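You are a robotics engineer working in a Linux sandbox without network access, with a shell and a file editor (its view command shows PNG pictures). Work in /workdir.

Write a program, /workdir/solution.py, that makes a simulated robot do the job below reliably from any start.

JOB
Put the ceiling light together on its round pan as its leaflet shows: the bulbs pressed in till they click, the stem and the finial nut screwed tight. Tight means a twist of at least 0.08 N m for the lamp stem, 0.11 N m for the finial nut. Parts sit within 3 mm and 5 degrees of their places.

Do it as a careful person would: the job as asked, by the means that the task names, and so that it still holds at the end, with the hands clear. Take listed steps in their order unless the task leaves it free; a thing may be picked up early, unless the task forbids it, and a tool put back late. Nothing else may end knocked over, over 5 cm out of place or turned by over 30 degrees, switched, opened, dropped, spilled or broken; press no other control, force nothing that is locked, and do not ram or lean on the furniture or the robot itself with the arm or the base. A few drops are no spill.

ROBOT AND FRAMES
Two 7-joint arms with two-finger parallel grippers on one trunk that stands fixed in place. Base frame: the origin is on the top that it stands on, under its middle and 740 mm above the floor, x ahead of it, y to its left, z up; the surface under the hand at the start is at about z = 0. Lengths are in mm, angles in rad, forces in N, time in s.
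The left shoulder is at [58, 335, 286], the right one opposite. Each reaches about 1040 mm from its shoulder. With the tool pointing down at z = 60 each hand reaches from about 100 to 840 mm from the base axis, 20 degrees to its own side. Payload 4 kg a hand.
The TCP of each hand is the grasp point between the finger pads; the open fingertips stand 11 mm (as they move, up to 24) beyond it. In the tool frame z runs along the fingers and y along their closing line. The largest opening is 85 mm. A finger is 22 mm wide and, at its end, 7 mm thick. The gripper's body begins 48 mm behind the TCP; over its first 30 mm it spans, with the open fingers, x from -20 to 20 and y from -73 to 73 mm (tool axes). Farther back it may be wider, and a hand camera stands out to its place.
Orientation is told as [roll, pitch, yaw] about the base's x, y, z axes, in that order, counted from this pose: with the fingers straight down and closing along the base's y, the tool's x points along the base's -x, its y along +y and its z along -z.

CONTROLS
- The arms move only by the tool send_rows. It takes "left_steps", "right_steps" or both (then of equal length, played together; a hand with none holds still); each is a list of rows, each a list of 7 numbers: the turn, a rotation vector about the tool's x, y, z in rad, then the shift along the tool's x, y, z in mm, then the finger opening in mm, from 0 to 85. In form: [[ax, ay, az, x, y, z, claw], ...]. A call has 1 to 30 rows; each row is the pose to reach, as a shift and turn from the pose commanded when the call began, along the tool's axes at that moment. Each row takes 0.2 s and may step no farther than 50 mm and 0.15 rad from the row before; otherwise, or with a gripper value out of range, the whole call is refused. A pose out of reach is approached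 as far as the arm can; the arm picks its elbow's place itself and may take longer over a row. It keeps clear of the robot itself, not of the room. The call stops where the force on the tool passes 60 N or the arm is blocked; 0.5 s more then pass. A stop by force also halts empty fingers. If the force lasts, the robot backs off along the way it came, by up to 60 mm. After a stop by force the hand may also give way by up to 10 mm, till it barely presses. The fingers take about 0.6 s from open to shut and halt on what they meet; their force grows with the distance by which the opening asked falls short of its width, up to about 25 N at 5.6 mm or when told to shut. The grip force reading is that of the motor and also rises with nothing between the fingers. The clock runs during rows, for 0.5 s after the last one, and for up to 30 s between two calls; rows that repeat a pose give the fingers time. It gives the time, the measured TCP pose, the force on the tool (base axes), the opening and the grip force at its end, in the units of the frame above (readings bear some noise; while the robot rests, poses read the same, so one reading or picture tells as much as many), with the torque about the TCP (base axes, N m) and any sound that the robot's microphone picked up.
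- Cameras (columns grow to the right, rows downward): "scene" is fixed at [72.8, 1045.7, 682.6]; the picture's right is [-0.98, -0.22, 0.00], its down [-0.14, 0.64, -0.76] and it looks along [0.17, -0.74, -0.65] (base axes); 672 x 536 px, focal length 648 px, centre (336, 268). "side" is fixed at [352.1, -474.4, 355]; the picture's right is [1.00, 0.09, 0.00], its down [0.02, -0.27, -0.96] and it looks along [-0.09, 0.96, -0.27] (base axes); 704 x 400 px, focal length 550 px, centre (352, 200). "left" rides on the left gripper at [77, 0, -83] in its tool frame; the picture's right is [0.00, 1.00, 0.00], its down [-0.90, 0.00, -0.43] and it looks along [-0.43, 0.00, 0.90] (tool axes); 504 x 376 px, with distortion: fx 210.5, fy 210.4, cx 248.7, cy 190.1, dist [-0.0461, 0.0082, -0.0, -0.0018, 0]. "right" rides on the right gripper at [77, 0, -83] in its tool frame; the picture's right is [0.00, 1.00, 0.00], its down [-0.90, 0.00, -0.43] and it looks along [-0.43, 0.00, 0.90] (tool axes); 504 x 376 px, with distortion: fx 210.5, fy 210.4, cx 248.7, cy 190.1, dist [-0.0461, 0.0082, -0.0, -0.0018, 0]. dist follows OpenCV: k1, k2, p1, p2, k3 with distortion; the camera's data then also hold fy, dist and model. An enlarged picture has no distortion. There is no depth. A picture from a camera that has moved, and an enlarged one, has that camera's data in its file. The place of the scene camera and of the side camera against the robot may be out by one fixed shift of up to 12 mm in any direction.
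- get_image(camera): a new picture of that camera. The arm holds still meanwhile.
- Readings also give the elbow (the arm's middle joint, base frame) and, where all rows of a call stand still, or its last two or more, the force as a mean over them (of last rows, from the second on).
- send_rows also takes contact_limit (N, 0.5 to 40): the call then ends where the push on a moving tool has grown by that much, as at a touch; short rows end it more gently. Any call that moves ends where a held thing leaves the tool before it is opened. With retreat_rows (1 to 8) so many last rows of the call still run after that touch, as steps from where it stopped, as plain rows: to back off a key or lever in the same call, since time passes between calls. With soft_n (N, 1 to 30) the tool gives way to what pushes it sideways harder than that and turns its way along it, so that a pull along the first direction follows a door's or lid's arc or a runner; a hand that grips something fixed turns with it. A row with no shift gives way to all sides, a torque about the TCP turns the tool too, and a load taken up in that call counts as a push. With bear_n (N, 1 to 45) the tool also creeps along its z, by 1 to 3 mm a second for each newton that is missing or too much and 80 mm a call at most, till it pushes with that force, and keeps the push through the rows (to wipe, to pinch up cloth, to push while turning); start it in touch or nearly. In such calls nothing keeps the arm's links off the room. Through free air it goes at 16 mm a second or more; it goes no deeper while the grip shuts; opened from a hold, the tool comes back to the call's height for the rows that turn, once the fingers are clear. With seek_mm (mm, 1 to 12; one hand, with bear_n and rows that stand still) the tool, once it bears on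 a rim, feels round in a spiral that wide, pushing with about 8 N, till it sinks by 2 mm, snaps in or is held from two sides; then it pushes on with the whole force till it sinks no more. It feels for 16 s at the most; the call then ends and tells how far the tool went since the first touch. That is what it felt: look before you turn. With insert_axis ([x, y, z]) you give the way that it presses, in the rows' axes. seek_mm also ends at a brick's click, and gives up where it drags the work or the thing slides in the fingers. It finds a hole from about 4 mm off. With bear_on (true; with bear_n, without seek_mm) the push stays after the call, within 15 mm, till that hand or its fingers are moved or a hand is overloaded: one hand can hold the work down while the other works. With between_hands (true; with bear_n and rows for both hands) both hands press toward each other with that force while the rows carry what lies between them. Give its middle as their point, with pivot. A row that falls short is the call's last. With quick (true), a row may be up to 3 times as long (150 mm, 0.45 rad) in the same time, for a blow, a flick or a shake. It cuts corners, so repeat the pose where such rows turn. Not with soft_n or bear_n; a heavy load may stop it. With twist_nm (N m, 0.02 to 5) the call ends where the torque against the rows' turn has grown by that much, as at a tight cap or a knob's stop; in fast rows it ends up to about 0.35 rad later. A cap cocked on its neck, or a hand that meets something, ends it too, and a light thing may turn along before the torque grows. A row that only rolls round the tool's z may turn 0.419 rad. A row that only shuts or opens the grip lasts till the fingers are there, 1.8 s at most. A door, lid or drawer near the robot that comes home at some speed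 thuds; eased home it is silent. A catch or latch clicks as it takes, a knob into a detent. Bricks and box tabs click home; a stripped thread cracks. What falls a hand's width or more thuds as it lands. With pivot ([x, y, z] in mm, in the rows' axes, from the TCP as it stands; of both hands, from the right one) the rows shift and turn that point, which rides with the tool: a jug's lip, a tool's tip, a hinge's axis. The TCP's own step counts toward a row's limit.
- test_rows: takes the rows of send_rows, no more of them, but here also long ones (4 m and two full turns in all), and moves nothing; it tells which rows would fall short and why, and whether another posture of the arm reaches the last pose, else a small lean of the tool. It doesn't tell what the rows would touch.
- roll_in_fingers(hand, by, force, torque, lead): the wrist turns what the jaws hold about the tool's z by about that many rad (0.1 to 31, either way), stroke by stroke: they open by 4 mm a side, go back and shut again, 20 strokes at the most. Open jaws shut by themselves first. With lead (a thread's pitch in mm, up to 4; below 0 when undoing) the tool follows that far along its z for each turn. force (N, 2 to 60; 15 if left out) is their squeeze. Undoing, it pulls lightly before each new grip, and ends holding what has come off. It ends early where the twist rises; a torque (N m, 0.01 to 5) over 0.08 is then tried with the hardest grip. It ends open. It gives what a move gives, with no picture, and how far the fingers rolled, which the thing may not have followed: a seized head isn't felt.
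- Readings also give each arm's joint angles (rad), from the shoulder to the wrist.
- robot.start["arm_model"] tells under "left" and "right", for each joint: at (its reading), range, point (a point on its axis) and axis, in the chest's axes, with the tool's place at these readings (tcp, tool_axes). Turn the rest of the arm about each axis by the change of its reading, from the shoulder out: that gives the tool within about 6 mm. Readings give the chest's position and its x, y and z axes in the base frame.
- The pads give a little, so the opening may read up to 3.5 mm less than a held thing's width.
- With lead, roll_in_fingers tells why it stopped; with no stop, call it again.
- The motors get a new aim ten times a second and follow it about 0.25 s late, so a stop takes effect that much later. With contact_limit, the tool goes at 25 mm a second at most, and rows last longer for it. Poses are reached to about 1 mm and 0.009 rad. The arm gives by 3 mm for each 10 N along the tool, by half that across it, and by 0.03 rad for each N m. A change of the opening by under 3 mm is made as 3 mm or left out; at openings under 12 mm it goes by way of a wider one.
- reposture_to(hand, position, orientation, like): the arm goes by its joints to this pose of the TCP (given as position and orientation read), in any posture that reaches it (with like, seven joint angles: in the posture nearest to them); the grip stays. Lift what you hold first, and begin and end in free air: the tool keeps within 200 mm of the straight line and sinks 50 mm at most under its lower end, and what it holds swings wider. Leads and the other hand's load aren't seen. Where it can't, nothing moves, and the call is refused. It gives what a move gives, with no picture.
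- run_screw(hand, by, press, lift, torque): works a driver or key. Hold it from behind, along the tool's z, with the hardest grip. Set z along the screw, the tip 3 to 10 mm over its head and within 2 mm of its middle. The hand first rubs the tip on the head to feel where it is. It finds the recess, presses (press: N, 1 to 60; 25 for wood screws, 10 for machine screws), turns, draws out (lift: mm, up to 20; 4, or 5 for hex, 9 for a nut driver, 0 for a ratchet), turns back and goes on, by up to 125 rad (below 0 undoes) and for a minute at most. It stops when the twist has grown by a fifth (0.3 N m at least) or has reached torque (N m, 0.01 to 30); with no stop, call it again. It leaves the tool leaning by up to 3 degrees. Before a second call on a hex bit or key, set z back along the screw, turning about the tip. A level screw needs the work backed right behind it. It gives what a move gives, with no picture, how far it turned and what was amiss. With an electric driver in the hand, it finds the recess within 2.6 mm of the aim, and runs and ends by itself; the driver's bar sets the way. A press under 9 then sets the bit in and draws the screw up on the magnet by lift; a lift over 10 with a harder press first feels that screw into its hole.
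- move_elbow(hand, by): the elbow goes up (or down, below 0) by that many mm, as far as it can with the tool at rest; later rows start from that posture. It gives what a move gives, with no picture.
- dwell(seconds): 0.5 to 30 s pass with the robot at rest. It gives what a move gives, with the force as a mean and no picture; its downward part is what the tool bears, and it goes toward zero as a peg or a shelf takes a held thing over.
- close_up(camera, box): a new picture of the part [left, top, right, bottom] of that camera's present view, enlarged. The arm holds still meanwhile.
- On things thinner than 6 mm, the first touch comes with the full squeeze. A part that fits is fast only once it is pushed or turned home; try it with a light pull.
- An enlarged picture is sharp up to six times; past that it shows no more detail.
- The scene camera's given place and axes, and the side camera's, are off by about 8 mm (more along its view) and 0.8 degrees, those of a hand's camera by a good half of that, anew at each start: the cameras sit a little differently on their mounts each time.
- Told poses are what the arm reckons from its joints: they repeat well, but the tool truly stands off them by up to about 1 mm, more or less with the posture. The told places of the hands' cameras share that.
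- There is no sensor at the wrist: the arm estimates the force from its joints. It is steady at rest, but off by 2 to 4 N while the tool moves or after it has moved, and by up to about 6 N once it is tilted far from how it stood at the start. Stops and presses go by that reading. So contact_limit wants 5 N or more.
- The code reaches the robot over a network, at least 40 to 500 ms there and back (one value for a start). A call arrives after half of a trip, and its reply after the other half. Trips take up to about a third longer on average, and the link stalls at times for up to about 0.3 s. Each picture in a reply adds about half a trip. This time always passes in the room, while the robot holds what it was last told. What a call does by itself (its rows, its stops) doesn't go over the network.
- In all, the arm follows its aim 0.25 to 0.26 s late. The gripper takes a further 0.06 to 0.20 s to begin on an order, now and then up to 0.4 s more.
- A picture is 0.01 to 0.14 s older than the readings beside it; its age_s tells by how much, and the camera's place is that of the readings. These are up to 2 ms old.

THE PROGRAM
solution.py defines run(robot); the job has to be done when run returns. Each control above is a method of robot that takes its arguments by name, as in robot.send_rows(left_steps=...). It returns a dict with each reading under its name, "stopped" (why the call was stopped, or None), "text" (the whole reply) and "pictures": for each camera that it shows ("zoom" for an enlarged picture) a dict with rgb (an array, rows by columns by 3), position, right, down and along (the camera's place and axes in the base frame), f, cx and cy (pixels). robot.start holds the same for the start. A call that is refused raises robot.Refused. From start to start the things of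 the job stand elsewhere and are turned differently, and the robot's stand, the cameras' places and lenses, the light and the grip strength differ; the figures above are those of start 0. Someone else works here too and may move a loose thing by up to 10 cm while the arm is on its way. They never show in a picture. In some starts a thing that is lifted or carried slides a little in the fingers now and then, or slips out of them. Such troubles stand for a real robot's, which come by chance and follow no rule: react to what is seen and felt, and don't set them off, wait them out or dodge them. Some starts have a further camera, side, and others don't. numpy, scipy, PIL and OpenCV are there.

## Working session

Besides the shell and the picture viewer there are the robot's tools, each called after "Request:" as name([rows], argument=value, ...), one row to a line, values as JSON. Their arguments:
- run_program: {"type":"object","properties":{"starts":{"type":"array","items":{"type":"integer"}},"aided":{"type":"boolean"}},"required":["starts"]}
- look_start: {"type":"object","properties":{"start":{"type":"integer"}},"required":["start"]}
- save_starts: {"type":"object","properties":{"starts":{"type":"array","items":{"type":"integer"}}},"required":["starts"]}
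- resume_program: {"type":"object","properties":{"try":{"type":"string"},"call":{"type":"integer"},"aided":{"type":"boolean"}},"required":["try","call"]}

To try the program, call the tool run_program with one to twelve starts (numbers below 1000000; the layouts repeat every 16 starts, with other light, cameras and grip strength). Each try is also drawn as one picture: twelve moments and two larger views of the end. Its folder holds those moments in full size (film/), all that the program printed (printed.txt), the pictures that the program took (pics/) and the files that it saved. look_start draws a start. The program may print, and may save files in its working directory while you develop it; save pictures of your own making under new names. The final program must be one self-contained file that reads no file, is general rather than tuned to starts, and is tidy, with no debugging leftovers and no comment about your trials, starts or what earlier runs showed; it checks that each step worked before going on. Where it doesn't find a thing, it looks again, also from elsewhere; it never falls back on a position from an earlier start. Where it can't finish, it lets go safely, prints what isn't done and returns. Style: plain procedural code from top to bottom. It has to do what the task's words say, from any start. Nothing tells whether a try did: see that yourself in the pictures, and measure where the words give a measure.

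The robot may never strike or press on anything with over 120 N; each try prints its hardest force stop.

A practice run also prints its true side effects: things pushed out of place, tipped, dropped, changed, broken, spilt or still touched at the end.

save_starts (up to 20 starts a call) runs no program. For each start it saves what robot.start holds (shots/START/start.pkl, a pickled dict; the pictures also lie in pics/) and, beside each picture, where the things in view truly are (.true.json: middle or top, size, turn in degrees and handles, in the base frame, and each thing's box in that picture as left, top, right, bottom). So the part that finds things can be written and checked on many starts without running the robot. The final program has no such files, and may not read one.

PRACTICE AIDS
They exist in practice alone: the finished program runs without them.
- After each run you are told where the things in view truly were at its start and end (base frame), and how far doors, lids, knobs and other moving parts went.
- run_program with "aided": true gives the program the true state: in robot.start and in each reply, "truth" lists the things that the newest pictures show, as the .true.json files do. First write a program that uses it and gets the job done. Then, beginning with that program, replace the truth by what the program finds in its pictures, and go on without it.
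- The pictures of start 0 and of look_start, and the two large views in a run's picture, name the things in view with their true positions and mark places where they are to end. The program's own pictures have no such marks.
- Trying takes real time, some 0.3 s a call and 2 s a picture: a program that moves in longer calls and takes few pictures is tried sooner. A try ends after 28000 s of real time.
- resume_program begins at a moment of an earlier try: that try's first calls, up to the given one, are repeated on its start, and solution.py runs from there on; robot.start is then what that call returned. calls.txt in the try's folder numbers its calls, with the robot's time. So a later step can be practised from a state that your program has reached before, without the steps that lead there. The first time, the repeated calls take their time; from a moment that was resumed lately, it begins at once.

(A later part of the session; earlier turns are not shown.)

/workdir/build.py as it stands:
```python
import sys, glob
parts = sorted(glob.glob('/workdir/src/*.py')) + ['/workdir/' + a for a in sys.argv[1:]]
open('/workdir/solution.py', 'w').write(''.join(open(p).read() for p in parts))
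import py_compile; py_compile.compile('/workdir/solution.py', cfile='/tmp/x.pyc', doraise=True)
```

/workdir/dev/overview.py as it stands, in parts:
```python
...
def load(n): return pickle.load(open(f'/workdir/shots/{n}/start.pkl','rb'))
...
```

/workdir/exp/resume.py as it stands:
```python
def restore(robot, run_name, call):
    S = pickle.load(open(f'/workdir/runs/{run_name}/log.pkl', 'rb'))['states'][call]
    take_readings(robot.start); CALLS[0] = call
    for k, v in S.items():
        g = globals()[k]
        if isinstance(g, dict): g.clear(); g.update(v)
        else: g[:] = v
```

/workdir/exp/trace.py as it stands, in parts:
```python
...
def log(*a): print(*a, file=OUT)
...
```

```bash
cd /workdir && cat src/i_steps.py; cat exp/trace.py
```

```text
# ---------------------------------------------------------------- getting about

def lift_needed(hand, poses, heights):
    """For each pose, how much higher the hand and its load must be to pass well clear of the heights."""
    points = hand_points(CLAW[hand])
    if hand in LOAD:
        points = np.vstack([points, apply(LOAD[hand]["pose"], surface(PARTS[LOAD[hand]["kind"]]["profile"], 12))])
    return np.maximum(overlap(swollen(heights, 24), poses, points) + 25, 0)


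def travel(robot, hand, goal):
    """Up, across and down to the goal, high enough to clear all that stands on the way."""
    start = AIM[hand]
    way = np.array([at_height(pose, 0) for pose in [start] + across(hand, start, goal)])
    z = max(start[2, 3], goal[2, 3], min(lift_needed(hand, way, np.maximum(heights_without(), 110)).max(), 330))
    sweep = abs(heading(goal[:3, 3] - shoulder(hand)) - heading(start[:3, 3] - shoulder(hand)))
    for leg in np.array_split(way[1:], 1 + int(sweep / 1.3)):
        unwind(robot, hand, z)
        move(robot, hand, *way_to(hand, at_height(AIM[hand], z)), *[within_reach(hand, at_height(pose, z)) for pose in leg])
    unwind(robot, hand, z)
    move(robot, hand, *way_to(hand, goal))


def park(robot, hand):
    rest = pointing_down(vec(260, 700 * SIDE[hand], 330), 0.9 * SIDE[hand])
    if norm(AIM[hand][:3, 3] - rest[:3, 3]) > 20:
        travel(robot, hand, rest)


def calibrate(robot, hand):
    set_claw(robot, hand, 85.0)
    for x, y in ((440, 200), (380, 330), (400, 50), (330, 480)):
        travel(robot, hand, pointing_down(vec(x, y * SIDE[hand], 270), 0.0, -0.55))
        if measure_mount(hand, gripper_pictures(robot, hand)):
            return park(robot, hand)
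    raise Trouble(f"the {hand} camera couldn't make out its own fingers")


def survey(robot, shift):
    """Pictures of the whole table, taken by the empty hands."""
    views, hands = [], [hand for hand in HANDS if hand not in LOAD]
    for hand in HANDS:
        park(robot, hand)
    for hand in hands:
        ys = [680, 450, 225, 0, -225][:5 if len(hands) == 1 else 4 if hand == "left" else 3]
        for x, y in [(230, y) for y in ys] + [(480, y) for y in ys[::-1]]:
            travel(robot, hand, pointing_down(vec(x, y * SIDE[hand], 300) + shift, 0.0))
            views += [picture_of(robot, hand, box) for box in ((0, 0, 292, 218), (212, 0, 504, 218))]
        park(robot, hand)
    add_table_colour(views)
    return views


# ---------------------------------------------------------------- close looks

def look_at(robot, hand, kind, pose):
    if kind == "dome":
        return look(robot, hand, apply(pose, length_of(kind) * EZ), 70)
    return look(robot, hand, middle(kind, pose), 20 + 1.2 * max(2 * radius_of(kind), length_of(kind) * (kind != "stem" or 0.7)))


def turned_about(pose, about, spin):
    return about @ frame(np.zeros(3), turn(spin)) @ inverse(about) @ pose


def glass_shows(view, pose):
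    """How much yellower the picture is at a bulb's glass than at its cap."""
    cap, glass = np.log(sample(view["colour"], project(view, apply(pose, np.outer((17, 42), EZ)))) + 4) @ vec(0, 1, -1)
    return glass - cap


def sight_part(robot, hand, kind, pose):
    """The pose of a part that rests near the given one, from a close look."""
    view, outline_of, about = look_at(robot, hand, kind, pose), PARTS[kind]["outline"], frame(middle(kind, pose))
    wide, narrow, found = grid(steps(8, 0.8), steps(8, 0.8), [0]), grid(steps(4, 0.8), steps(4, 0.8), [0]), []
    if is_lying(pose):
        for end in (0, np.pi):
            start, _ = search_part([view], outline_of, [turned_about(pose, about, EZ * (end + a)) for a in steps(0.2, 0.05)], wide, 3.0)
            found.append(search_part([view], outline_of, [rolled(start, a) for a in all_round(24)[:12]], narrow, 3.0))
        pose = max(found, key=lambda item: item[1] + (kind == "bulb") * glass_shows(view, item[0]))[0]
        about, shift, spin = levelled(pose) @ frame(length_of(kind) / 2 * EZ), (2, 1.5, 2), (0.03, 0.05, 0.1)
    else:
        pose, _ = search_part([view], outline_of, [rolled(pose, a) for a in steps(0.1 * (kind == "reflector"), 0.025)], wide, 3.0)
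        about, shift, spin = frame(middle(kind, pose)), (2, 2, 1.5), (0.004, 0.004, 0.03)
    pose, share = fit_part([view], outline_of, pose, about, shift, spin)
    if share < 0.4:
        raise Trouble(f"the {kind} isn't where it was")
    return pose


def held_across(hand):
    return abs(LOAD[hand]["pose"][2, 2]) < 0.6


def sight_load(robot, hand, viewer=None):
    """Measures how the held part sits in the fingers; the other hand's camera, as viewer, tells only how it is turned."""
    load = LOAD[hand]
    blade_shows = load["kind"] == "bulb" and (viewer or held_across(hand))
    rolls = all_round(48)[:24] if blade_shows else steps(0.15 * (load["kind"] == "reflector"), 0.05)
    view = look_at(robot, viewer or hand, load["kind"], AIM[hand] @ load["pose"])
    tool = AIM[hand]
    before = tool @ load["pose"]
    along = unit(np.cross(np.cross(tool[:3, 1], before[:3, 2]), tool[:3, 1]))
    pads = frame(apply(tool, 12 * EZ), np.array([np.cross(tool[:3, 1], along), tool[:3, 1], along]).T)

    def beside_pads(eye):
        outline = PARTS[load["kind"]]["outline"](eye)
        x, y, z = apply(load["pose"], outline[:, :3]).T
        return outline[(abs(x) > 12) | (abs(y) < load["width"] / 2 - 1) | (z > tip_of(load["width"]) + 4)]

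    shifts = grid(steps(7.5, 0.75), steps(3 * bool(viewer), 1), np.arange(-6, 7 if viewer else 21, 0.75)) @ tool[:3, :3].T
    slid, _ = search_part([view], beside_pads, [rolled(before, roll) for roll in rolls], shifts, 3.0)
    before = frame(before[:3, 3], slid[:3, :3])
    tilts = [turned_about(before, pads, a * EY) for a in steps(0.4 if held_across(hand) else 0.16, 0.04)]
    tilted, _ = search_part([view], beside_pads, tilts, shifts, 3.0)
    spread = (1.5, 1.5 if viewer else 0.3, 1.5), (0.004, 0.02, 0.05 * (len(rolls) > 1))
    fits = [fit_part([view], beside_pads, start, pads, *spread) for start in (before, slid, tilted)]
    pose, share = fits[np.argmax([fits[0][1], fits[1][1] - 0.02, fits[2][1] - 0.06])]
    if share < 0.25:
        raise Trouble(f"the {load['kind']} can't be made out in the {hand} hand")
    if viewer:
        pose = shifted(pose, pads[:3, 3] - apply(pose @ inverse(before), pads[:3, 3]))
    load["pose"] = inverse(tool) @ pose


def sight_lamp(robot, hand, spot):
    """Measures the pan's pose, most exactly about the spot (in the pan's frame); its height only while the sockets show."""
    pan, solids = at_height(ROOM["pan"], LEVEL.get(hand, ROOM["pan"][2, 3])), [("pan", np.eye(4))] + FITTED
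    hiding = FITTED + [(LOAD[hand]["kind"], inverse(pan) @ told(hand) @ LOAD[hand]["pose"])] if hand in LOAD else FITTED
    views = [look(robot, hand, apply(pan, 0.6 * spot[2] * EZ), 230), look(robot, hand, apply(pan, spot), 110 - spot[2] / 2)]
    pan, _ = search_part(views[:1], lambda eye: seen_of(solids, hiding, eye), [rolled(pan, a) for a in steps(0.15, 0.025)],
                         grid(steps(10, 1), steps(10, 1), [0]))
    rise = 0.5 * (len(FITTED) < 4)
    pan, share = fit_part(views[:1], lambda eye: seen_of(solids, hiding, eye), pan, pan, (2, 2, rise), (0, 0, 0.03), (4, 3, 2))
    if share < 0.3:
        ROOM["lost"] = True
        raise Trouble("the lamp isn't where it was")
    solids = [(kind, seat) for kind, seat in solids if kind in ("pan", "stem")]
    ROOM["pan"], _ = fit_part(views, lambda eye: seen_of(solids, hiding, eye), pan, pan, (1, 1, rise), (0, 0, 0.01), (6, 4, 3, 2))
    LEVEL[hand] = ROOM["pan"][2, 3]


# ---------------------------------------------------------------- taking and putting

def grip(robot, hand, kind, pose, width):
    """Shuts the fingers on the part, whose pose in the tool frame is given."""
    if not -5 < set_claw(robot, hand, 0) - width < 3:
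        set_claw(robot, hand, min(85, width + 2 * PLAY))
        raise Trouble(f"the {hand} hand didn't get hold of the {kind}")
    LOAD[hand] = {"kind": kind, "pose": pose, "width": opening(hand)}


def let_go(robot, hand, away):
    if hand in LOAD:
        set_claw(robot, hand, min(85, LOAD.pop(hand)["width"] + PLAY + 1))
    move(robot, hand, *way_to(hand, shifted(AIM[hand], away)))


def pick(robot, kind):
    """Takes up a part of that kind; returns the hand, and the spot to take it to first, if any."""
    for _ in range(3):
        plans = [(plan(thing), thing) for thing in LOOSE if thing["kind"] == kind]
        if not plans:
            raise Trouble(f"no {kind} was seen")
        (total, hand, hold, width, spot), thing = min(plans, key=lambda item: item[0][0])
        if total > 30:
            raise Trouble(f"neither hand can get at the {kind}")
        park(robot, OTHER[hand])
        set_claw(robot, hand, width + PLAY)
        travel(robot, hand, shifted(levelled(thing["pose"]) @ hold, 70 * EZ))
        before = thing["pose"]
        thing["pose"] = sight_part(robot, hand, kind, before)
        if norm(thing["pose"][:3, 3] - before[:3, 3]) < 6:
            break
    else:
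        raise Trouble(f"the {kind} doesn't keep its place")
    goal = levelled(thing["pose"]) @ hold
    move(robot, hand, within_reach(hand, shifted(goal, 65 * EZ)))
    short = feel(robot, hand, goal)
    MISSED.append(goal)
    if short > 4:
        raise Trouble(f"the {hand} hand met something on its way down to the {kind}")
    grip(robot, hand, kind, inverse(shifted(goal, short * EZ)) @ goal @ inverse(hold), width)
    MISSED.pop()
    LOOSE[:] = [other for other in LOOSE if other is not thing]
    move(robot, hand, shifted(AIM[hand], 45 * EZ))
    return hand, spot


def put_down(robot, hand, spot=None):
    """Sets the held part on the table: on the spot, or else where there is room."""
    load, heights = LOAD[hand], heights_without()
    spots = free_spots(load["kind"], AIM[hand] @ load["pose"], heights) if spot is None else [spot]
    if not spots:
        raise Trouble(f"there is no room for the {load['kind']} on the table")
    spots = np.array([rolled(spot, a) for spot in spots for a in all_round(24 if is_lying(spot) else 1)])
    goals = spots @ inverse(load["pose"])
    best = np.argmin(cost(hand, goals, load["width"], heights) + 2.5 * norm(lean_and_twist(hand, goals)[0]))
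    park(robot, OTHER[hand])
    travel(robot, hand, shifted(goals[best], 30 * EZ))
    feel(robot, hand, shifted(goals[best], -10 * EZ))
    LOOSE.append({"kind": load["kind"], "pose": spots[best]})
    let_go(robot, hand, 60 * EZ)


# ---------------------------------------------------------------- from hand to hand
# One hand holds the part across its axis and sees its lower end; the other holds it along its axis.

def meeting_pose(hand):
    """A pose for the hand that grips across the part: low over bare table, with room for the other hand opposite."""
    heights, places = heights_without(), grid(np.arange(280.0, 460, 20), steps(400, 20), [80, 120, 170, 240])
    poses = {arm: np.array([pointing_down(place, SIDE[arm] * np.pi / 2, np.pi / 4) for place in places]) for arm in HANDS}
    total = sum(cost(arm, poses[arm], 70, heights, 70) for arm in HANDS) + places[:, 2] / 100
    return poses[hand][np.argmin(total - np.minimum(room_around(heights, places), 80) / 30)]


def crowding(crosswise, lengthwise, width):
    """For each pose of the hand that grips along the part, the cost of its nearness to the one that grips across it."""
    body, others = hand_points(width + 14), cKDTree(apply(crosswise, hand_points(width)))
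    gaps = others.query([apply(pose, body[body[:, 2] < -10]) for pose in lengthwise])[0].min(1)
    return np.clip(20 - gaps, 0, None) / 2 + 0.2 * abs(lengthwise[:, :3, 1] @ crosswise[:3, 1])


def take_over(robot, giver, hold, width, side, slides=(0,)):
    """The other hand comes from that side and takes the part with that grip; the giver lets go and draws back."""
    taker, kind, held = OTHER[giver], LOAD[giver]["kind"], AIM[giver] @ LOAD[giver]["pose"]
    set_claw(robot, taker, width + 14)
    travel(robot, taker, shifted(held @ hold, 70 * side))
    view, outline_of = look_at(robot, taker, kind, held), PARTS[kind]["outline"]
    shifts = grid(steps(6, 0.5), steps(6, 0.5), [0]) @ view["camera"][:3, :3].T
    seen, _ = search_part([view], outline_of, [backed(held, slide) for slide in slides], shifts, 3.0)
    seen, share = fit_part([view], outline_of, seen, frame(middle(kind, seen)), (1, 1, 1), (0, 0, 0))
    if share < 0.25:
        raise Trouble(f"the {taker} camera can't make out the {kind}")
    move(robot, taker, shifted(seen @ hold, 35 * side))
    short = feel(robot, taker, seen @ hold)
    if short > 4:
        raise Trouble(f"the hands didn't meet at the {kind}")
    grip(robot, taker, kind, inverse(shifted(seen @ hold, short * side)) @ seen, width)
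    let_go(robot, giver, -60 * AIM[giver][:3, 2])


def hand_over(robot, giver):
    """Passes a part that is held across its axis to the other hand, in a grip that suits the lamp."""
    taker, kind = OTHER[giver], LOAD[giver]["kind"]
    park(robot, taker)
    travel(robot, giver, meeting_pose(giver))
    sight_load(robot, giver)
    tool, (grips, extra, widths) = AIM[giver], upright_grips(kind)
    held = tool @ LOAD[giver]["pose"]
    grips = shifted(grips, max(0, apply(inverse(held), apply(tool, 14 * EZ))[2] + 13 - PARTS[kind]["floor"]) * EZ)
    heights = heights_without()
    total = seat_costs(taker, kind, grips, heights).min(0) + extra + crowding(tool, held @ grips, widths[0])
    total += sum(cost(taker, shifted(held @ grips, back * held[:3, 2]), widths[0] + PLAY, heights, 0) for back in (0, 70))
    take_over(robot, giver, grips[np.argmin(total)], widths[0], held[:3, 2])
    sight_load(robot, taker, giver)
    let_go(robot, giver, -40 * AIM[giver][:3, 2])
    park(robot, giver)


def hand_back(robot, giver):
    """Passes a bulb back, blade edge-on to the other hand's camera, so that it can be handed over afresh."""
    taker = OTHER[giver]
    meeting, (grips, _, widths) = meeting_pose(taker), lying_grips("bulb")
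    helds = np.array([rolled(meeting @ inverse(grips[0]), a) for a in all_round(24)])
    tools = helds @ inverse(LOAD[giver]["pose"])
    total = cost(giver, tools, widths[0], heights_without(), 0) + crowding(meeting, tools, widths[0])
    best = np.argmin(total + abs(helds[:, :3, 1] @ meeting[:3, 2]))
    travel(robot, giver, tools[best])
    take_over(robot, giver, inverse(helds[best]) @ meeting, widths[0], -meeting[:3, 2], slides=(-4, 0, 4, 8, 12, 16))
    park(robot, giver)


# ---------------------------------------------------------------- fitting a part to the lamp

def tool_for(hand, seat, z):
    """The tool's pose with its load over the seat, at that height."""
    return ROOM["pan"] @ at_height(seat, z) @ inverse(LOAD[hand]["pose"])


def hover(robot, hand, seat):
    """Brings the held part over its seat, and measures the pan and the part there."""
    load = LOAD[hand]
    kind, way, before = load["kind"], SEATS[load["kind"]], load["pose"]
    lookout = tool_for(hand, seat, way["look"])
    if way["aside"]:
        sides = np.array([shifted(lookout, aside * lookout[:3, 1]) for aside in (way["aside"], -way["aside"])])
        lifts = lift_needed(hand, sides, heights_without())
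        sides = np.array([within_reach(hand, shifted(side, lift * EZ)) for side, lift in zip(sides, lifts)])
        lookout = sides[np.argmin(lifts / 50 - ease(hand, sides))]
    travel(robot, hand, lookout)
    sight_lamp(robot, hand, at_height(seat, 140 if way["look"] > 140 else SOCKET_TOP)[:3, 3])
    if way["aside"]:
        travel(robot, hand, tool_for(hand, seat, way["look"]))
    sight_load(robot, hand)
    if kind == "bulb" and norm(load["pose"][:3, 3] - before[:3, 3]) > 7:
        raise Trouble("the bulb has slid in the fingers")
    if kind == "reflector":
        move(robot, hand, tool_for(hand, seat, way["entry"] + 4))
        sight_load(robot, hand)
        view = look(robot, hand, apply(ROOM["pan"], SOCKET_TOP * EZ), 200)
        ROOM["pan"], _ = fit_part([view], slots_outline, ROOM["pan"], ROOM["pan"], (1, 1, 0.5), (0, 0, 0.015), (4, 3, 2))


def lower(robot, hand, z, high, limit):
    """Lowers the hand toward height z, again as long as it gives way and sinks; returns how far above z it stays."""
    for _ in range(3):
        before = AIM[hand][2, 3]
        feel(robot, hand, at_height(AIM[hand], z - 9), limit)
        if AIM[hand][2, 3] < z + high or AIM[hand][2, 3] > before - 1:
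            break
    return AIM[hand][2, 3] - z


def set_on_lamp(robot, hand, seat):
    """Lowers the held part to its seat; while it stays high, tries again a little to the side."""
    kind = LOAD[hand]["kind"]
    way = SEATS[kind]
    for k in range(way["tries"]):
        above = tool_for(hand, shifted(seat, way["slack"] * np.sqrt(k) * level(2.4 * k)), way["entry"])
        move(robot, hand, within_reach(hand, at_height(above, AIM[hand][2, 3])), above)
        high = lower(robot, hand, above[2, 3] - way["entry"] + way["z"], way["high"], 11 if kind == "bulb" else 6)
        if high < -6:
            break
        if high < way["high"]:
            return
        move(robot, hand, at_height(AIM[hand], max(above[2, 3], AIM[hand][2, 3] + 4)))
    raise Trouble(f"the {kind} didn't go down into its place")


def slide_lamp(robot, hand, shift):
    """Slides the lamp on the table by the held reflector, whose holes sit over the sockets."""
    if shift.any():
        start = shifted(AIM[hand], 2 * EZ)
        move(robot, hand, start)
        feel(robot, hand, shifted(start, shift), 15)
        ROOM["pan"] = shifted(ROOM["pan"], (AIM[hand] - start)[:3, 3] * vec(1, 1, 0))


def press_home(robot, hand):
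    for limit in (18, 26, 30):
        feel(robot, hand, shifted(AIM[hand], -9 * EZ), limit)
        if "snap" in HEARD:
            return
    raise Trouble("the bulb didn't click")


def screw_tight(robot, hand):
    """Screws down the part that stands on its thread, till the twist rises to its torque at the thread's end.
    The strokes are short, since in long ones the arm wanders and drags the lamp."""
    load, side, turned = LOAD.pop(hand), heading(AIM[hand][:3, 0]), 0
    kind = load["kind"]
    z = AIM[hand][2, 3] - max(0, inverse(load["pose"])[2, 3] - tip_of(load["width"]) - PARTS[kind]["floor"])
    for _ in range(32):
        reply = take_readings(robot.roll_in_fingers(hand=hand, by=1.5, force=20, lead=1.5, torque=SCREWED[kind]["torque"]))
        AIM[hand], CLAW[hand], turned = told(hand), opening(hand), turned + reply["fingers rolled"]
        if "torque asked" in str(reply["stopped"]) and turned > SCREWED[kind]["turn"]:
            return
        move(robot, hand, pointing_down(vec(*ROOM["pan"][:2, 3], z - 0.2 * turned), side))
    raise Trouble(f"the {kind} didn't come tight")


def check_seated(robot, hand):
    """Looks at the part just let go; if it isn't at its seat, it counts as loose again."""
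    kind, seat = FITTED[-1]
    sight_lamp(robot, hand, seat[:3, 3])
    pose = sight_part(robot, hand, kind, ROOM["pan"] @ seat)
    if norm(pose[:3, 3] - apply(ROOM["pan"], seat[:3, 3])) > 6:
        FITTED.pop()
        LOOSE.append({"kind": kind, "pose": pose})


def fit_load(robot, hand):
    """Puts the held part in its place on the lamp and makes sure of it."""
    kind = LOAD[hand]["kind"]
    park(robot, OTHER[hand])
    seat = seats(kind)[seat_costs(hand, kind, inverse(LOAD[hand]["pose"])[None], heights_without()).argmin()]
    MISSED.append(tool_for(hand, seat, seat[2, 3]))
    hover(robot, hand, seat)
    HEARD.clear()
    set_on_lamp(robot, hand, seat)
    if kind == "reflector":
        slide_lamp(robot, hand, handier_place(hand))
    if kind == "bulb" and "snap" not in HEARD:
        press_home(robot, hand)
    if kind in SCREWED:
        screw_tight(robot, hand)
        seat = at_height(seat, SCREWED[kind]["z"])
    FITTED.append((kind, seat))
    MISSED.clear()
    let_go(robot, hand, 70 * EZ)
    if kind in ("reflector", "dome", "ring"):
        check_seated(robot, hand)


# ======== tracing for practice runs
import pickle, time, traceback, copy
OUT = open('log.txt', 'a', buffering=1); LOG = []; CALLS = [0]; DEPTH = []; T0 = time.time()
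def log(*a): print(*a, file=OUT)
def P(pose): return f"{np.round(pose[:3, 3], 1).tolist()} {np.round(np.degrees(rotvec(pose[:3, :3])), 1).tolist()}"
class Spy:
    def __init__(self, robot): self.robot = robot; self.start = robot.start
    def __getattr__(self, name):
        fn = getattr(self.robot, name)
        if not callable(fn) or name == 'Refused': return fn
        def call(**kw):
            CALLS[0] += 1
            if CALLS[0] > 2000 or time.time() - T0 > 5400: raise RuntimeError('watchdog')
            try: r = fn(**kw)
            except self.robot.Refused as e: log(f'!! REFUSED #{CALLS[0]} {name}: {e}'); raise
            if name != 'close_up':
                h = kw.get('hand') or ('left' if 'left_steps' in kw else 'right')
                extra = {k: v for k, v in r.items() if not k.startswith(('left_', 'right_', 'left joints', 'right joints', 'chest', 'truth', 'pictures', 'text', 'stopped')) and k != 't'}
                opt = {k: v for k, v in kw.items() if k in ('contact_limit', 'bear_n', 'seek_mm')}
                log(f"   #{CALLS[0]} {r['t']} {name[:4]}{opt or ''} {h[0]} {r[h + '_position']} {np.round(r[h + '_orientation'], 2).tolist()} w{r[h + '_width']} F{r[h + '_ft_force']} q3 {r[h + '_joint angles'][2]:.1f} q7 {r[h + '_joint angles'][6]:.1f}", (r['stopped'] or '').replace('; the commanded pose now lies on the row\'s line, as far along as the tool got', '').replace('the force on the tool changed by as much as was asked', 'touch'), extra or '')
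            return r
        return call
_as_view = as_view
def as_view(picture, hand): return dict(_as_view(picture, hand), picture=picture, call=CALLS[0])
_fit_part = fit_part
def fit_part(views, outline_of, pose, *a, **k):
    out, share = _fit_part(views, outline_of, pose, *a, **k)
    if DEPTH and DEPTH[-1] in ('sight_part', 'sight_load', 'sight_lamp', 'hand_over', 'hand_back', 'hover'):
        name = f"f{views[-1]['call']:03d}_{len(LOG):03d}_{DEPTH[-1]}"; v = views[-1]
        im = np.ascontiguousarray(v['picture']['rgb'].copy())
        for u in project(v, seen_outline(outline_of, out, v)[:, :3]):
            if abs(u).max() < 5000: cv2.circle(im, tuple(np.round(u).astype(int)), 1, (255, 0, 0), -1)
        cv2.imwrite(name + '.jpg', im[..., ::-1])
        LOG.append(dict(name=name, pics=[v['picture'] for v in views], hand=v['hand'], mount=MOUNT[v['hand']], start=pose, pose=out, share=share, tools={h: told(h) for h in HANDS}, load=copy.deepcopy(LOAD), fitted=list(FITTED), pan=ROOM['pan']))
        log(f"      fit {name} share {share:.2f} {P(out)} moved {np.round(out[:3, 3] - pose[:3, 3], 1).tolist()}")
    return out, share
def state(): return copy.deepcopy(dict(AIM=AIM, CLAW=CLAW, MOUNT=MOUNT, LENS=LENS, LOAD=LOAD, LOOSE=LOOSE, MISSED=MISSED, LEVEL=LEVEL, FITTED=FITTED, ROOM=ROOM))
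STATES = {}
def traced_call(name):
    fn = globals()[name]
    def call(*a, **k):
        words = [x for x in a if isinstance(x, str)]
        if name in ('pick', 'hand_over', 'fit_load', 'put_down', 'take_stock', 'hand_back'): log(f"== {name} {words} after call {CALLS[0]}"); STATES[CALLS[0]] = state()
        DEPTH.append(name); t0 = time.process_time()
        try: out = fn(*a, **k)
        except Trouble as e:
            if not getattr(e, 'told', 0): log(f"!! TROUBLE in {name}: {e}"); e.told = 1
            raise
        finally: DEPTH.pop()
        if name == 'plan': log(f"   plan {a[0]['kind']} {P(a[0]['pose'])}: cost {out[0]:.2f} {out[1]} width {out[3]} spot {None if out[4] is None else np.round(out[4][:2, 3])}")
        if name == 'measure_mount': log('   mount', words, out, P(inverse(CAMERA) @ MOUNT.get(a[0], CAMERA)))
        if name == 'map_table': log('   MAP pan', P(ROOM['pan']), *[f"\n      {t['kind']} {np.round(middle(*t.values()), 1).tolist()}" for t in LOOSE])
        if name == 'sight_load': log('      rel', P(LOAD[a[1]]['pose']))
        if name == 'survey':
            SURVEYS.append([dict(pic=v['picture'], hand=v['hand'], mount=MOUNT[v['hand']]) for v in out])
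        return out
    globals()[name] = call
SURVEYS = []
TIME_LIMIT = 2800
_lower = lower
def lower(robot, hand, *a):
    out = _lower(robot, hand, *a); log(f"   high {LOAD[hand]['kind']} {out:.1f}")
    return out
for _n in ('pick', 'hand_over', 'fit_load', 'put_down', 'plan', 'measure_mount', 'map_table', 'sight_part', 'sight_load', 'sight_lamp', 'set_on_lamp', 'survey', 'take_stock', 'find_pan', 'hover', 'hand_back', 'check_seated', 'screw_tight'):
    if _n in globals(): traced_call(_n)
_run = run
def run(robot):
    try: _run(Spy(robot))
    except Exception: log(traceback.format_exc()); print('CRASH', traceback.format_exc()[-300:])
    finally: pickle.dump(dict(fits=LOG, states=STATES, surveys=SURVEYS), open('log.pkl', 'wb'))
```

```bash
cd /workdir && cat exp/resume.py; echo ------; cat exp/e1.py; echo ------; ls exp dev runs | head -150; grep -n "==\|TROUBLE" runs/027_start48/log.txt | tail -20
```

```text
def restore(robot, run_name, call):
    S = pickle.load(open(f'/workdir/runs/{run_name}/log.pkl', 'rb'))['states'][call]
    take_readings(robot.start); CALLS[0] = call
    for k, v in S.items():
        g = globals()[k]
        if isinstance(g, dict): g.clear(); g.update(v)
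        else: g[:] = v
------

def _run(robot):
    restore(robot, '030_start89', 402)
    hand = 'left'; kind = 'stem'
    park(robot, OTHER[hand])
    seat = seats(kind)[seat_costs(hand, kind, inverse(LOAD[hand]["pose"])[None], heights_without()).argmin()]
    hover(robot, hand, seat)
    set_on_lamp(robot, hand, seat)
    load, turned = LOAD.pop(hand), 0
    side = heading(AIM[hand][:3, 0])
    for _ in range(20):
        reply = take_readings(robot.roll_in_fingers(hand=hand, by=1.5, force=20, lead=1.5, torque=0.15))
        log(reply['text'][-300:] if _ == 0 else '', NOW['left_joint angles'], NOW['left_ft_torque'])
        AIM[hand], CLAW[hand], turned = told(hand), opening(hand), turned + reply["fingers rolled"]
        if "torque asked" in str(reply["stopped"]): break
        move(robot, hand, pointing_down(vec(*ROOM["pan"][:2, 3], AIM[hand][2, 3]), side))
    log('turned', turned)
    FITTED.append((kind, at_height(seat, 16)))
    let_go(robot, hand, 70 * EZ)
    sight_lamp(robot, hand, 140 * EZ)
------
dev:
any1.py
bright.py
bulb1.py
bulb2.py
bulbdims.py
cal1.py
cal2.py
cal3.py
cal4.py
dims.py
dims2.py
dims3.py
dome1.py
ed.py
env.py
f30.py
f30b.py
f30c.py
f30d.py
fin48.py
find1.py
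find2.py
fix0.npy
fixB.pkl
g.npy
load2.py
load3.py
map1.py
map2.py
maps.py
meet.py
mem.py
mont.py
overview.py
pan3.py
panz.py
plan1.py
plan2.py
slide1.py
stem1.py
t.py
vis.py

exp:
base.py
dbg.py
e1.py
e10.py
e11.py
e12.py
e13.py
e14.py
e2.py
e3.py
e4.py
e5.py
e6.py
e7.py
e8.py
e9.py
resume.py
trace.py

runs:
002_start8
003_start8
004_start0
005_start0
006_start1
006_start12
006_start3
006_start7
007_start1
007_start12
007_start3
007_start7
008_start3
009_start3
010_start3
011_start3
012_start3
013_start3
014_start3
015_start3
016_start3
017_start3
018_start3
019_start16
019_start17
019_start18
019_start19
019_start20
019_start21
019_start22
019_start23
020_start19
020_start22
020_start24
020_start25
020_start26
020_start27
020_start28
020_start29
020_start30
020_start31
021_start34
021_start40
022_start34
022_start35
022_start40
022_start44
023_start33
023_start34
023_start35
023_start36
023_start39
023_start40
024_start36
025_start33
026_start32
026_start33
026_start34
026_start35
026_start37
026_start38
026_start39
026_start42
027_start48
027_start52
027_start53
027_start58
028_start64
028_start65
028_start66
028_start67
028_start68
028_start69
028_start70
028_start71
028_start72
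028_start73
028_start74
028_start75
029_start1
029_start10
029_start12
029_start15
029_start3
029_start9
835:== pick ['finial'] after call 775
845:!! TROUBLE in sight_part: the finial isn't where it was
846:== take_stock [] after call 783
890:== pick ['finial'] after call 853
891:!! TROUBLE in pick: no finial was seen
892:== take_stock [] after call 853
929:== pick ['finial'] after call 916
930:!! TROUBLE in pick: no finial was seen
931:== take_stock [] after call 916
968:== pick ['finial'] after call 978
977:!! TROUBLE in sight_part: the finial isn't where it was
978:== take_stock [] after call 985
1020:== pick ['finial'] after call 1053
1021:!! TROUBLE in pick: no finial was seen
1022:== take_stock [] after call 1053
1063:== pick ['finial'] after call 1119
1070:!! TROUBLE in sight_part: the finial isn't where it was
1071:== take_stock [] after call 1124
1109:== pick ['finial'] after call 1188
1110:!! TROUBLE in pick: no finial was seen
```

```bash
cd /workdir && cat dev/any1.py dev/stem1.py dev/env.py dev/fin48.py
```

```text
exec(open('/workdir/dev/stem1.py').read().split("if __name__")[0])
import time
BLOCK = {1: (464, 70), 3: (473, 1), 9: (471, 338), 10: (468, 477), 12: (478, -30), 15: (396, 429)}
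ims = []
for n in map(int, sys.argv[1:]):
    vs = survey2(f'029_start{n}'); T = vec(*STEMS[n]); near = views_of(vs, T, 6); t0 = time.time()
    poses = [lying(T, a, dip) @ frame(-62 * EZ) for dip in steps(1.5, 0.1) for a in all_round(int(63 * np.cos(dip)) + 1)]
    pose, s = search_part(near, stem_outline, poses, grid(*[steps(2, 2)] * 3), 2.0)
    pose, share = fit_part(near, stem_outline, pose, pose @ frame(62 * EZ), (3, 3, 3), (0.1, 0.1, 0), (4, 3, 2))
    print(n, round(s, 2), round(share, 2), 'final', round(search_part(near, stem_outline, [pose], np.zeros((1, 3)), 1.0)[1], 2), 'blur3', round(search_part(near, stem_outline, [pose], np.zeros((1, 3)), 3.0)[1], 2), middle('stem', pose).round(), T, pose[:3, 2].round(2), len(near), round(time.time() - t0), flush=True)
    pickle.dump(pose, open(f'/tmp/stempose{n}.pkl', 'wb'))
    for v in near: v['im'] = overlay(v, seen_outline(stem_outline, pose, v)[::2])
    ims += [crop(v, T, 90) for v in near] + [np.zeros((5, 5, 3), np.uint8)] * (6 - len(near))
sheet(ims, 6)
exec(open('/workdir/dev/env.py').read())
STEMS = {1: (510, 86, 52), 3: (414, 16, 32), 9: (480, 334, 88), 10: (411, 509, 21), 12: (463, -11, 75), 15: (387, 439, 69)}
def survey2(run, k=-1):
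    out = []
    for e in pickle.load(open(f'/workdir/runs/{run}/log.pkl', 'rb'))['surveys'][k]:
        MOUNT[e['hand']] = e['mount']; out.append(as_view(e['pic'], e['hand']))
    add_table_colour(out); return out
def crop(v, p, r=110):
    u = np.round(project(v, vec(*p))).astype(int); im = np.pad(overlay(v) if 'im' not in v else v['im'], ((r, r), (r, r), (0, 0)))
    return cv2.resize(im[u[1]:u[1] + 2 * r, u[0]:u[0] + 2 * r], None, fx=1.3, fy=1.3, interpolation=cv2.INTER_CUBIC)
if __name__ == '__main__':
    ims = []
    for n, p in STEMS.items():
        vs = views_of(survey2(f'029_start{n}'), vec(*p), 6); ims += [crop(v, p) for v in vs] + [np.zeros((5, 5, 3), np.uint8)] * (6 - len(vs))
    sheet(ims, 6)
import glob, pickle, json, sys, os
import numpy as np
np.set_printoptions(suppress=True, linewidth=200, precision=2)
for _f in sorted(glob.glob('/workdir/src/*.py')): exec(compile(open(_f).read(), _f, 'exec'))
for _h in HANDS: MOUNT[_h] = CAMERA.copy()
def loadlog(run): return {e['name']: e for e in pickle.load(open(f'/workdir/runs/{run}/log.pkl', 'rb'))}
def V(e, mount=None):
    h = e['hand']; m = e['mount'] if mount is None else mount
    MOUNT[h] = m if m.shape == (4, 4) else CAMERA
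    return as_view(e['pic'], h)
def overlay(v, outline=None, k=1, col=(255, 0, 0), im=None, gain=1.0):
    if im is None: im = cv2.resize(np.clip(v['colour'] * gain, 0, 255).astype(np.uint8), None, fx=k, fy=k, interpolation=cv2.INTER_CUBIC)
    if outline is not None:
        for u in project(v, outline[:, :3]):
            if np.isfinite(u).all() and abs(u).max() < 5000: cv2.circle(im, tuple(np.round((u + .5) * k - .5).astype(int)), 1, col, -1)
    return im
def sheet(ims, cols, name='a', scale=1):
    h = max(i.shape[0] for i in ims); w = max(i.shape[1] for i in ims); M = np.zeros(((len(ims) + cols - 1) // cols * h, cols * w, 3), np.uint8)
    for k, i in enumerate(ims): M[k // cols * h:k // cols * h + i.shape[0], k % cols * w:k % cols * w + i.shape[1]] = i
    cv2.imwrite(f'/workdir/view/{name}.png', cv2.resize(M, None, fx=scale, fy=scale, interpolation=cv2.INTER_AREA)[..., ::-1])
def truth_of(n):
    out = {}
    for f in glob.glob(f'/workdir/shots/{n % 16}/pics/*.true.json'):
        for t in json.load(open(f))['things']: out[(t['name'], tuple(t['centre']))] = t
    return list(out.values())
SURVEY = {n % 16: f'019_start{n}' for n in (16, 17, 18, 20, 21, 23)}
SURVEY.update({n % 16: f'020_start{n}' for n in (19, 22, 24, 25, 26, 27, 28, 29, 30, 31)})
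def survey_of(n): return [V(e) for k, e in loadlog(SURVEY[n]).items() if k[0] == 's']
def P(pose): return np.round(pose[:3, 3], 2).tolist(), np.round(np.degrees(rotvec(pose[:3, :3])), 2).tolist()
def PO(p, r): return frame(vec(*p), turn(np.radians(r)))
def unroll(v, pose, h0, h1, R, k=10, gain=1.0, gamma=1.0):
    """picture in (h, signed silhouette radius) coordinates"""
    eye = apply(inverse(pose), v['camera'][:3, 3]); a = heading(eye)
    hh, rr = np.meshgrid(np.arange(h0, h1, 1 / k), np.arange(-R, R, 1 / k))
    ang = a + np.sign(rr) * np.arccos(np.clip(abs(rr) / norm(eye[:2]), 0, 1))
    pts = np.stack([abs(rr) * np.cos(ang), abs(rr) * np.sin(ang), hh], -1)
    im = np.ascontiguousarray((255 * np.clip(sample(v['colour'], project(v, apply(pose, pts))) * gain / 255, 0, 1) ** gamma).astype(np.uint8))
    for h in range(int(np.ceil(h0 / 5) * 5), int(h1), 5):
        cv2.putText(im, str(h), (int((h - h0) * k) - 6, 12), 0, .35, (255, 255, 0), 1)
        for r in range(-int(R // 5 * 5), int(R), 5): cv2.circle(im, (int((h - h0) * k), int((r + R) * k)), 1, (255, 0, 0), -1)
    return im
def fits_of(run): return {e['name'][:8]: e for e in pickle.load(open(f'/workdir/runs/{run}/log.pkl', 'rb'))['fits']}
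def VS(e):
    MOUNT[e['hand']] = e['mount']; return [as_view(p, e['hand']) for p in e['pics']]
exec(open('/workdir/dev/stem1.py').read().split("if __name__")[0])
for k in (-1, -2, -3, -4):
    vs = survey2('027_start48', k)
    print([(middle('finial', p).round(1).tolist(), p[:3, 2].round(2).tolist(), round(float(s), 2)) for p, s in find('finial', vs, np.ones(PLAN, bool))][:4])
```

```bash
cd /workdir && grep -n "==\|TROUBLE" runs/027_start48/log.txt | sed -n 20,45p; python3 - <<'E'
import pickle
S = pickle.load(open('/workdir/runs/027_start48/log.pkl','rb'))['states']
print(sorted(S))
for k in sorted(S):
    if 690 < k < 780: print(k, list(S[k]), [f[0] for f in S[k]['FITTED']], list(S[k]['LOAD']), list(S[k]['ROOM']))
E
```

```text
356:== hand_over ['left'] after call 305
380:== fit_load ['right'] after call 322
396:== pick ['bulb'] after call 333
411:== put_down ['left'] after call 346
418:== pick ['bulb'] after call 352
430:== hand_over ['left'] after call 362
459:== fit_load ['right'] after call 384
475:== pick ['stem'] after call 395
491:!! TROUBLE in pick: the stem slipped out of the left hand
492:== take_stock [] after call 409
538:== pick ['stem'] after call 477
549:== put_down ['left'] after call 486
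555:== pick ['stem'] after call 491
572:== fit_load ['right'] after call 506
590:!! TROUBLE in screw_tight: the stem didn't come tight
591:== take_stock [] after call 518
597:== fit_load ['right'] after call 523
614:== pick ['dome'] after call 535
629:== fit_load ['left'] after call 548
649:== pick ['ring'] after call 563
660:== fit_load ['left'] after call 572
677:== pick ['finial'] after call 584
687:== put_down ['left'] after call 592
693:== pick ['finial'] after call 597
710:!! TROUBLE in pick: the right hand didn't get hold of the finial
711:== take_stock [] after call 612
[0, 91, 102, 119, 127, 145, 150, 153, 169, 186, 205, 217, 222, 237, 256, 285, 289, 305, 322, 333, 346, 352, 362, 384, 395, 409, 477, 486, 491, 506, 518, 523, 535, 548, 563, 572, 584, 592, 597, 612, 682, 691, 709, 710, 775, 783, 853, 916, 978, 985, 1053, 1119, 1124, 1188]
691 ['AIM', 'CLAW', 'MOUNT', 'LENS', 'LOAD', 'LOOSE', 'MISSED', 'FITTED', 'ROOM'] ['reflector', 'bulb', 'bulb', 'bulb', 'stem', 'dome', 'ring'] ['right'] ['pan', 'lost', 'clutter']
709 ['AIM', 'CLAW', 'MOUNT', 'LENS', 'LOAD', 'LOOSE', 'MISSED', 'FITTED', 'ROOM'] ['reflector', 'bulb', 'bulb', 'bulb', 'stem', 'dome', 'ring'] ['left'] ['pan', 'lost', 'clutter']
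710 ['AIM', 'CLAW', 'MOUNT', 'LENS', 'LOAD', 'LOOSE', 'MISSED', 'FITTED', 'ROOM'] ['reflector', 'bulb', 'bulb', 'bulb', 'stem', 'dome', 'ring'] [] ['pan', 'lost', 'clutter']
775 ['AIM', 'CLAW', 'MOUNT', 'LENS', 'LOAD', 'LOOSE', 'MISSED', 'FITTED', 'ROOM'] ['reflector', 'bulb', 'bulb', 'bulb', 'stem', 'dome', 'ring'] [] ['pan', 'lost', 'clutter']
```

```bash
cd /workdir && cat > exp/e1.py <<'E'

def begin(robot):
    restore(robot, '027_start48', 710)
TIME_LIMIT = 2600
E
python3 build.py exp/trace.py exp/resume.py exp/e1.py && sed -n 780,792p runs/027_start48/log.txt && sed -n 708,713p runs/027_start48/calls.txt | cut -c1-200
```

```text
   #701 1611.8 send l [381.5, 59.6, 281.6] [0.78, -0.0, -3.14] w40.3 F[1.2, 0.6, -0.7] q3 0.0 q7 0.4  
   #702 1615.0 send{'contact_limit': 6} l [381.2, 34.6, 257.0] [0.78, -0.0, -3.14] w40.3 F[0.2, -0.2, -0.6] q3 -0.0 q7 0.5  
   #703 1616.6 send l [381.3, 34.8, 257.2] [0.78, -0.0, -3.14] w25.1 F[0.3, 0.3, -0.7] q3 -0.0 q7 0.5  
   #704 1618.0 send r [381.3, -0.7, 239.5] [0.0, -0.79, 1.57] w30.4 F[2.2, -0.9, -2.4] q3 -0.1 q7 -1.1  
   #705 1619.2 send r [380.3, -43.0, 282.1] [0.0, -0.79, 1.58] w30.4 F[0.0, 0.1, -1.0] q3 -0.1 q7 -1.2  
      fit f706_118_sight_load share 0.72 [381.1, 9.4, 232.5] [1.0, 67.1, 167.0] moved [-0.8, -0.6, 0.6]
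      fit f706_119_sight_load share 0.70 [381.1, 9.4, 232.5] [-0.8, -67.2, -167.0] moved [-0.1, -1.9, 0.8]
      fit f706_120_sight_load share 0.70 [381.1, 9.4, 232.5] [-0.8, -67.2, -167.0] moved [-0.1, -1.9, 0.8]
      rel [-0.2, -0.3, 35.1] [0.0, 179.5, 1.1]
   #707 1624.3 send r [317.8, -384.1, 330.9] [-0.13, -0.36, 1.94] w30.4 F[0.5, 2.1, -1.2] q3 0.3 q7 -0.6  
   #708 1628.0 send r [259.3, -701.0, 330.9] [0.0, -0.0, 2.24] w30.4 F[0.2, 2.9, 0.1] q3 0.5 q7 0.3  
   #709 1629.0 send r [259.4, -700.5, 331.1] [0.0, 0.0, 2.24] w30.4 F[0.2, 3.0, 0.2] q3 0.5 q7 0.3  
== fit_load ['left'] after call 709
708 1628.0 s send_rows
709 1629.0 s send_rows
710 1630.7 s send_rows
711 1632.4 s send_rows
712 1633.6 s send_rows
713 1636.4 s send_rows
```

Request:
resume_program(try="027_start48", call=710)

```text
start 48: the program ran to its end; ended at 2306 s after 259 calls; force stops 0; side effects: sign post1 tipped; sign post1 was pushed out of place; picture: runs/037_start48/film.png
truly, at the start (base frame, mm): lamp pan middle [238.0, 350.0, 15.0], turned -96.0 degrees; reflector middle [143.0, 122.0, 20.0], turned 164.0 degrees; dome shade middle [174.0, 603.0, 59.0], turned 10.0 degrees; trim ring middle [421.0, 505.0, 4.0], turned -91.0 degrees; light bulb middle [417.0, 504.0, 19.0], turned 83.0 degrees; light bulb middle [521.0, 134.0, 11.0], turned -31.0 degrees; light bulb middle [296.0, 121.0, 11.0], turned -180.0 degrees; lamp stem middle [419.0, 375.0, 68.0], turned -105.0 degrees; finial nut middle [480.0, 286.0, 13.0], turned 6.0 degrees; sign post middle [355.0, -20.0, 47.0], turned -90.0 degrees; zero tile middle [359.0, -108.0, 38.0], turned -90.0 degrees; ball cap middle [270.0, -25.0, 18.0], turned -90.0 degrees; leaflet middle [613.0, 404.0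, 133.0], turned -89.0 degrees; nine tile middle [359.0, -160.0, 38.0], turned -90.0 degrees; bulb block middle [420.0, 210.0, 9.0], turned -90.0 degrees; stem block middle [419.0, 375.0, 13.0], turned -105.0 degrees
truly, at the end (base frame, mm): lamp pan middle [243.0, 351.0, 15.0], turned -3.0 degrees; reflector middle [243.0, 352.0, 28.0], turned -3.0 degrees; dome shade middle [243.0, 353.0, 67.0], turned -44.0 degrees; trim ring middle [242.0, 351.0, 130.0], turned -112.0 degrees; light bulb middle [240.0, 309.0, 50.0], turned 177.0 degrees; light bulb middle [281.0, 371.0, 50.0], turned 177.0 degrees; light bulb middle [207.0, 375.0, 50.0], turned -3.0 degrees; lamp stem middle [243.0, 351.0, 79.0], turned -28.0 degrees; finial nut middle [243.0, 351.0, 153.0], turned 72.0 degrees; six tile middle [359.0, -472.0, 38.0], turned -90.0 degrees; three tile middle [359.0, -420.0, 38.0], turned -90.0 degrees
Setback: the right hand met something on its way down to the finial
```

```bash
cd /workdir; ls runs/027_start48 | grep -v jpg; grep -v "send\|repo\|roll" runs/037_start48/log.txt | cut -c1-200 | head -80; grep -n "stopped\|force\|blocked" runs/027_start48/log.txt | head
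```

```text
calls.txt
film
film.png
log.pkl
log.txt
pics
printed.txt
solution.py
== take_stock [] after call 710
   MAP pan [245.6, 355.0, 0.0] [0.0, -0.0, -84.1] 
      finial [362.8, 4.1, 12.4]
== pick ['finial'] after call 775
   plan finial [371.7, 16.6, 24.5] [124.6, -35.8, -20.8]: cost 2.69 left width 23.0 spot [340.  77.]
      fit f782_000_sight_part share 0.66 [371.1, 16.1, 24.7] [125.2, -35.7, -20.0] moved [-0.6, 0.3, 0.2]
== put_down ['left'] after call 786
== pick ['finial'] after call 791
   plan finial [339.8, 76.9, 12.6] [87.8, -23.5, -23.5]: cost 0.03 right width 23.0 spot None
      fit f804_001_sight_part share 0.79 [339.9, 77.1, 12.8] [71.6, -55.2, 11.5] moved [0.2, 0.2, 0.2]
!! TROUBLE in pick: the right hand met something on its way down to the finial
== take_stock [] after call 806
   MAP pan [244.8, 354.3, 0.0] [0.0, -0.0, 107.0] 
      finial [330.3, 59.7, 12.6]
== pick ['finial'] after call 876
   plan finial [340.1, 76.6, 12.4] [87.2, -23.5, -23.7]: cost 2.84 right width 26.0 spot [340. 177.]
      fit f882_002_sight_part share 0.82 [339.8, 77.0, 12.5] [55.9, -73.2, 35.0] moved [-0.3, -0.4, 0.1]
== put_down ['right'] after call 886
== pick ['finial'] after call 891
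   plan finial [339.8, 176.9, 12.6] [87.8, -23.5, -23.5]: cost 0.04 right width 23.0 spot None
      fit f895_003_sight_part share 0.79 [340.5, 176.8, 13.5] [13.0, -100.4, 79.8] moved [-0.0, 0.7, 0.9]
== hand_over ['right'] after call 899
      fit f902_004_sight_load share 0.94 [439.3, 12.5, 72.4] [0.2, -68.5, -166.2] moved [0.0, 1.0, -0.2]
      fit f902_005_sight_load share 0.94 [439.3, 12.6, 72.4] [0.2, -68.5, -166.2] moved [0.0, -0.1, -0.2]
      fit f902_006_sight_load share 0.94 [439.3, 12.6, 72.4] [0.2, -68.5, -166.2] moved [0.0, -0.1, -0.2]
      rel [-2.5, -0.0, 13.7] [-69.3, -69.4, 69.3]
      fit f907_007_hand_over share 0.65 [440.8, 12.9, 72.4] [0.2, -68.5, -166.2] moved [0.5, 0.7, 0.3]
      fit f913_008_sight_load share 0.63 [439.5, 11.1, 71.2] [0.2, -68.4, -166.3] moved [-1.2, -1.9, -1.2]
      fit f913_009_sight_load share 0.66 [439.5, 11.3, 71.2] [0.2, -68.4, -166.2] moved [0.3, -3.2, 1.4]
      fit f913_010_sight_load share 0.62 [439.5, 11.3, 71.2] [0.4, -68.4, -166.2] moved [0.1, -3.3, 1.4]
      rel [-0.0, -0.0, 35.1] [-0.0, 180.0, 0.1]
== fit_load ['left'] after call 917
      fit f920_011_sight_lamp share 0.65 [242.8, 350.8, 0.0] [0.0, -0.0, 108.4] moved [-1.1, -0.5, -0.0]
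      fit f921_012_sight_lamp share 0.48 [243.4, 351.2, 0.0] [0.0, -0.0, 108.4] moved [0.7, 0.4, 0.0]
      fit f922_013_sight_load share 0.63 [245.4, 355.7, 172.7] [0.8, -0.2, -178.1] moved [-0.2, -0.0, -1.3]
      fit f922_014_sight_load share 0.64 [245.3, 355.7, 172.5] [1.2, -0.2, -178.0] moved [1.2, 0.0, 1.5]
      fit f922_015_sight_load share 0.64 [245.3, 355.7, 172.5] [1.1, -0.2, -178.0] moved [1.2, 0.0, 1.5]
      rel [-0.2, -0.0, 36.4] [-0.0, -179.4, -0.0]
   high finial 0.5
100:   #114 199.0 send{'contact_limit': 6} r [238.9, 349.3, 56.9] [0.0, 0.12, -1.69] w27.7 F[0.1, -0.4, 2.2] q3 -0.4 q7 -0.0 stopped in row 12 (right hand): touch 
154:!! TROUBLE in fit_load: forced
210:   #193 348.4 send{'contact_limit': 6} l [267.2, 386.0, 88.4] [-0.0, -0.16, -2.73] w20.8 F[-0.9, -1.6, -1.1] q3 -0.4 q7 -0.3 stopped in row 5 (left hand): touch 
214:   #196 352.2 send{'contact_limit': 6} l [267.7, 386.6, 91.2] [-0.0, -0.16, -2.6] w20.8 F[-0.9, 0.4, 1.1] q3 -0.3 q7 -0.4 stopped in row 3 (left hand): touch 
218:   #199 357.1 send{'contact_limit': 6} l [266.9, 385.3, 88.3] [-0.0, -0.16, -2.84] w20.8 F[1.3, -1.3, 0.0] q3 -0.4 q7 -0.3 stopped in row 5 (left hand): touch 
222:   #202 361.5 send{'contact_limit': 6} l [267.1, 385.0, 81.9] [-0.0, -0.16, -2.73] w20.8 F[-0.5, 0.6, 1.2] q3 -0.3 q7 -0.3 stopped in row 7 (left hand): touch 
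224:   #203 363.1 send{'contact_limit': 18} l [266.5, 385.2, 80.8] [-0.0, -0.15, -2.73] w20.8 F[-0.3, 0.2, 0.3] q3 -0.3 q7 -0.3 stopped in row 3 (left hand): touch {'heard': 'snap'}
245:   #220 406.1 send{'contact_limit': 6} r [428.8, 39.2, 26.6] [-0.0, 0.0, -2.62] w20.8 F[1.8, -0.7, 2.4] q3 -0.0 q7 -0.3 stopped in row 12 (right hand): touch 
302:   #263 498.8 send{'contact_limit': 6} r [254.5, 311.0, 89.9] [-0.0, 0.02, -0.37] w20.5 F[0.1, 0.9, 3.5] q3 -0.6 q7 1.3 stopped in row 5 (right hand): touch 
306:   #266 502.4 send{'contact_limit': 6} r [254.9, 311.9, 92.6] [0.0, 0.01, -0.26] w20.5 F[0.9, -2.5, 1.3] q3 -0.6 q7 1.4 stopped in row 3 (right hand): touch 
```

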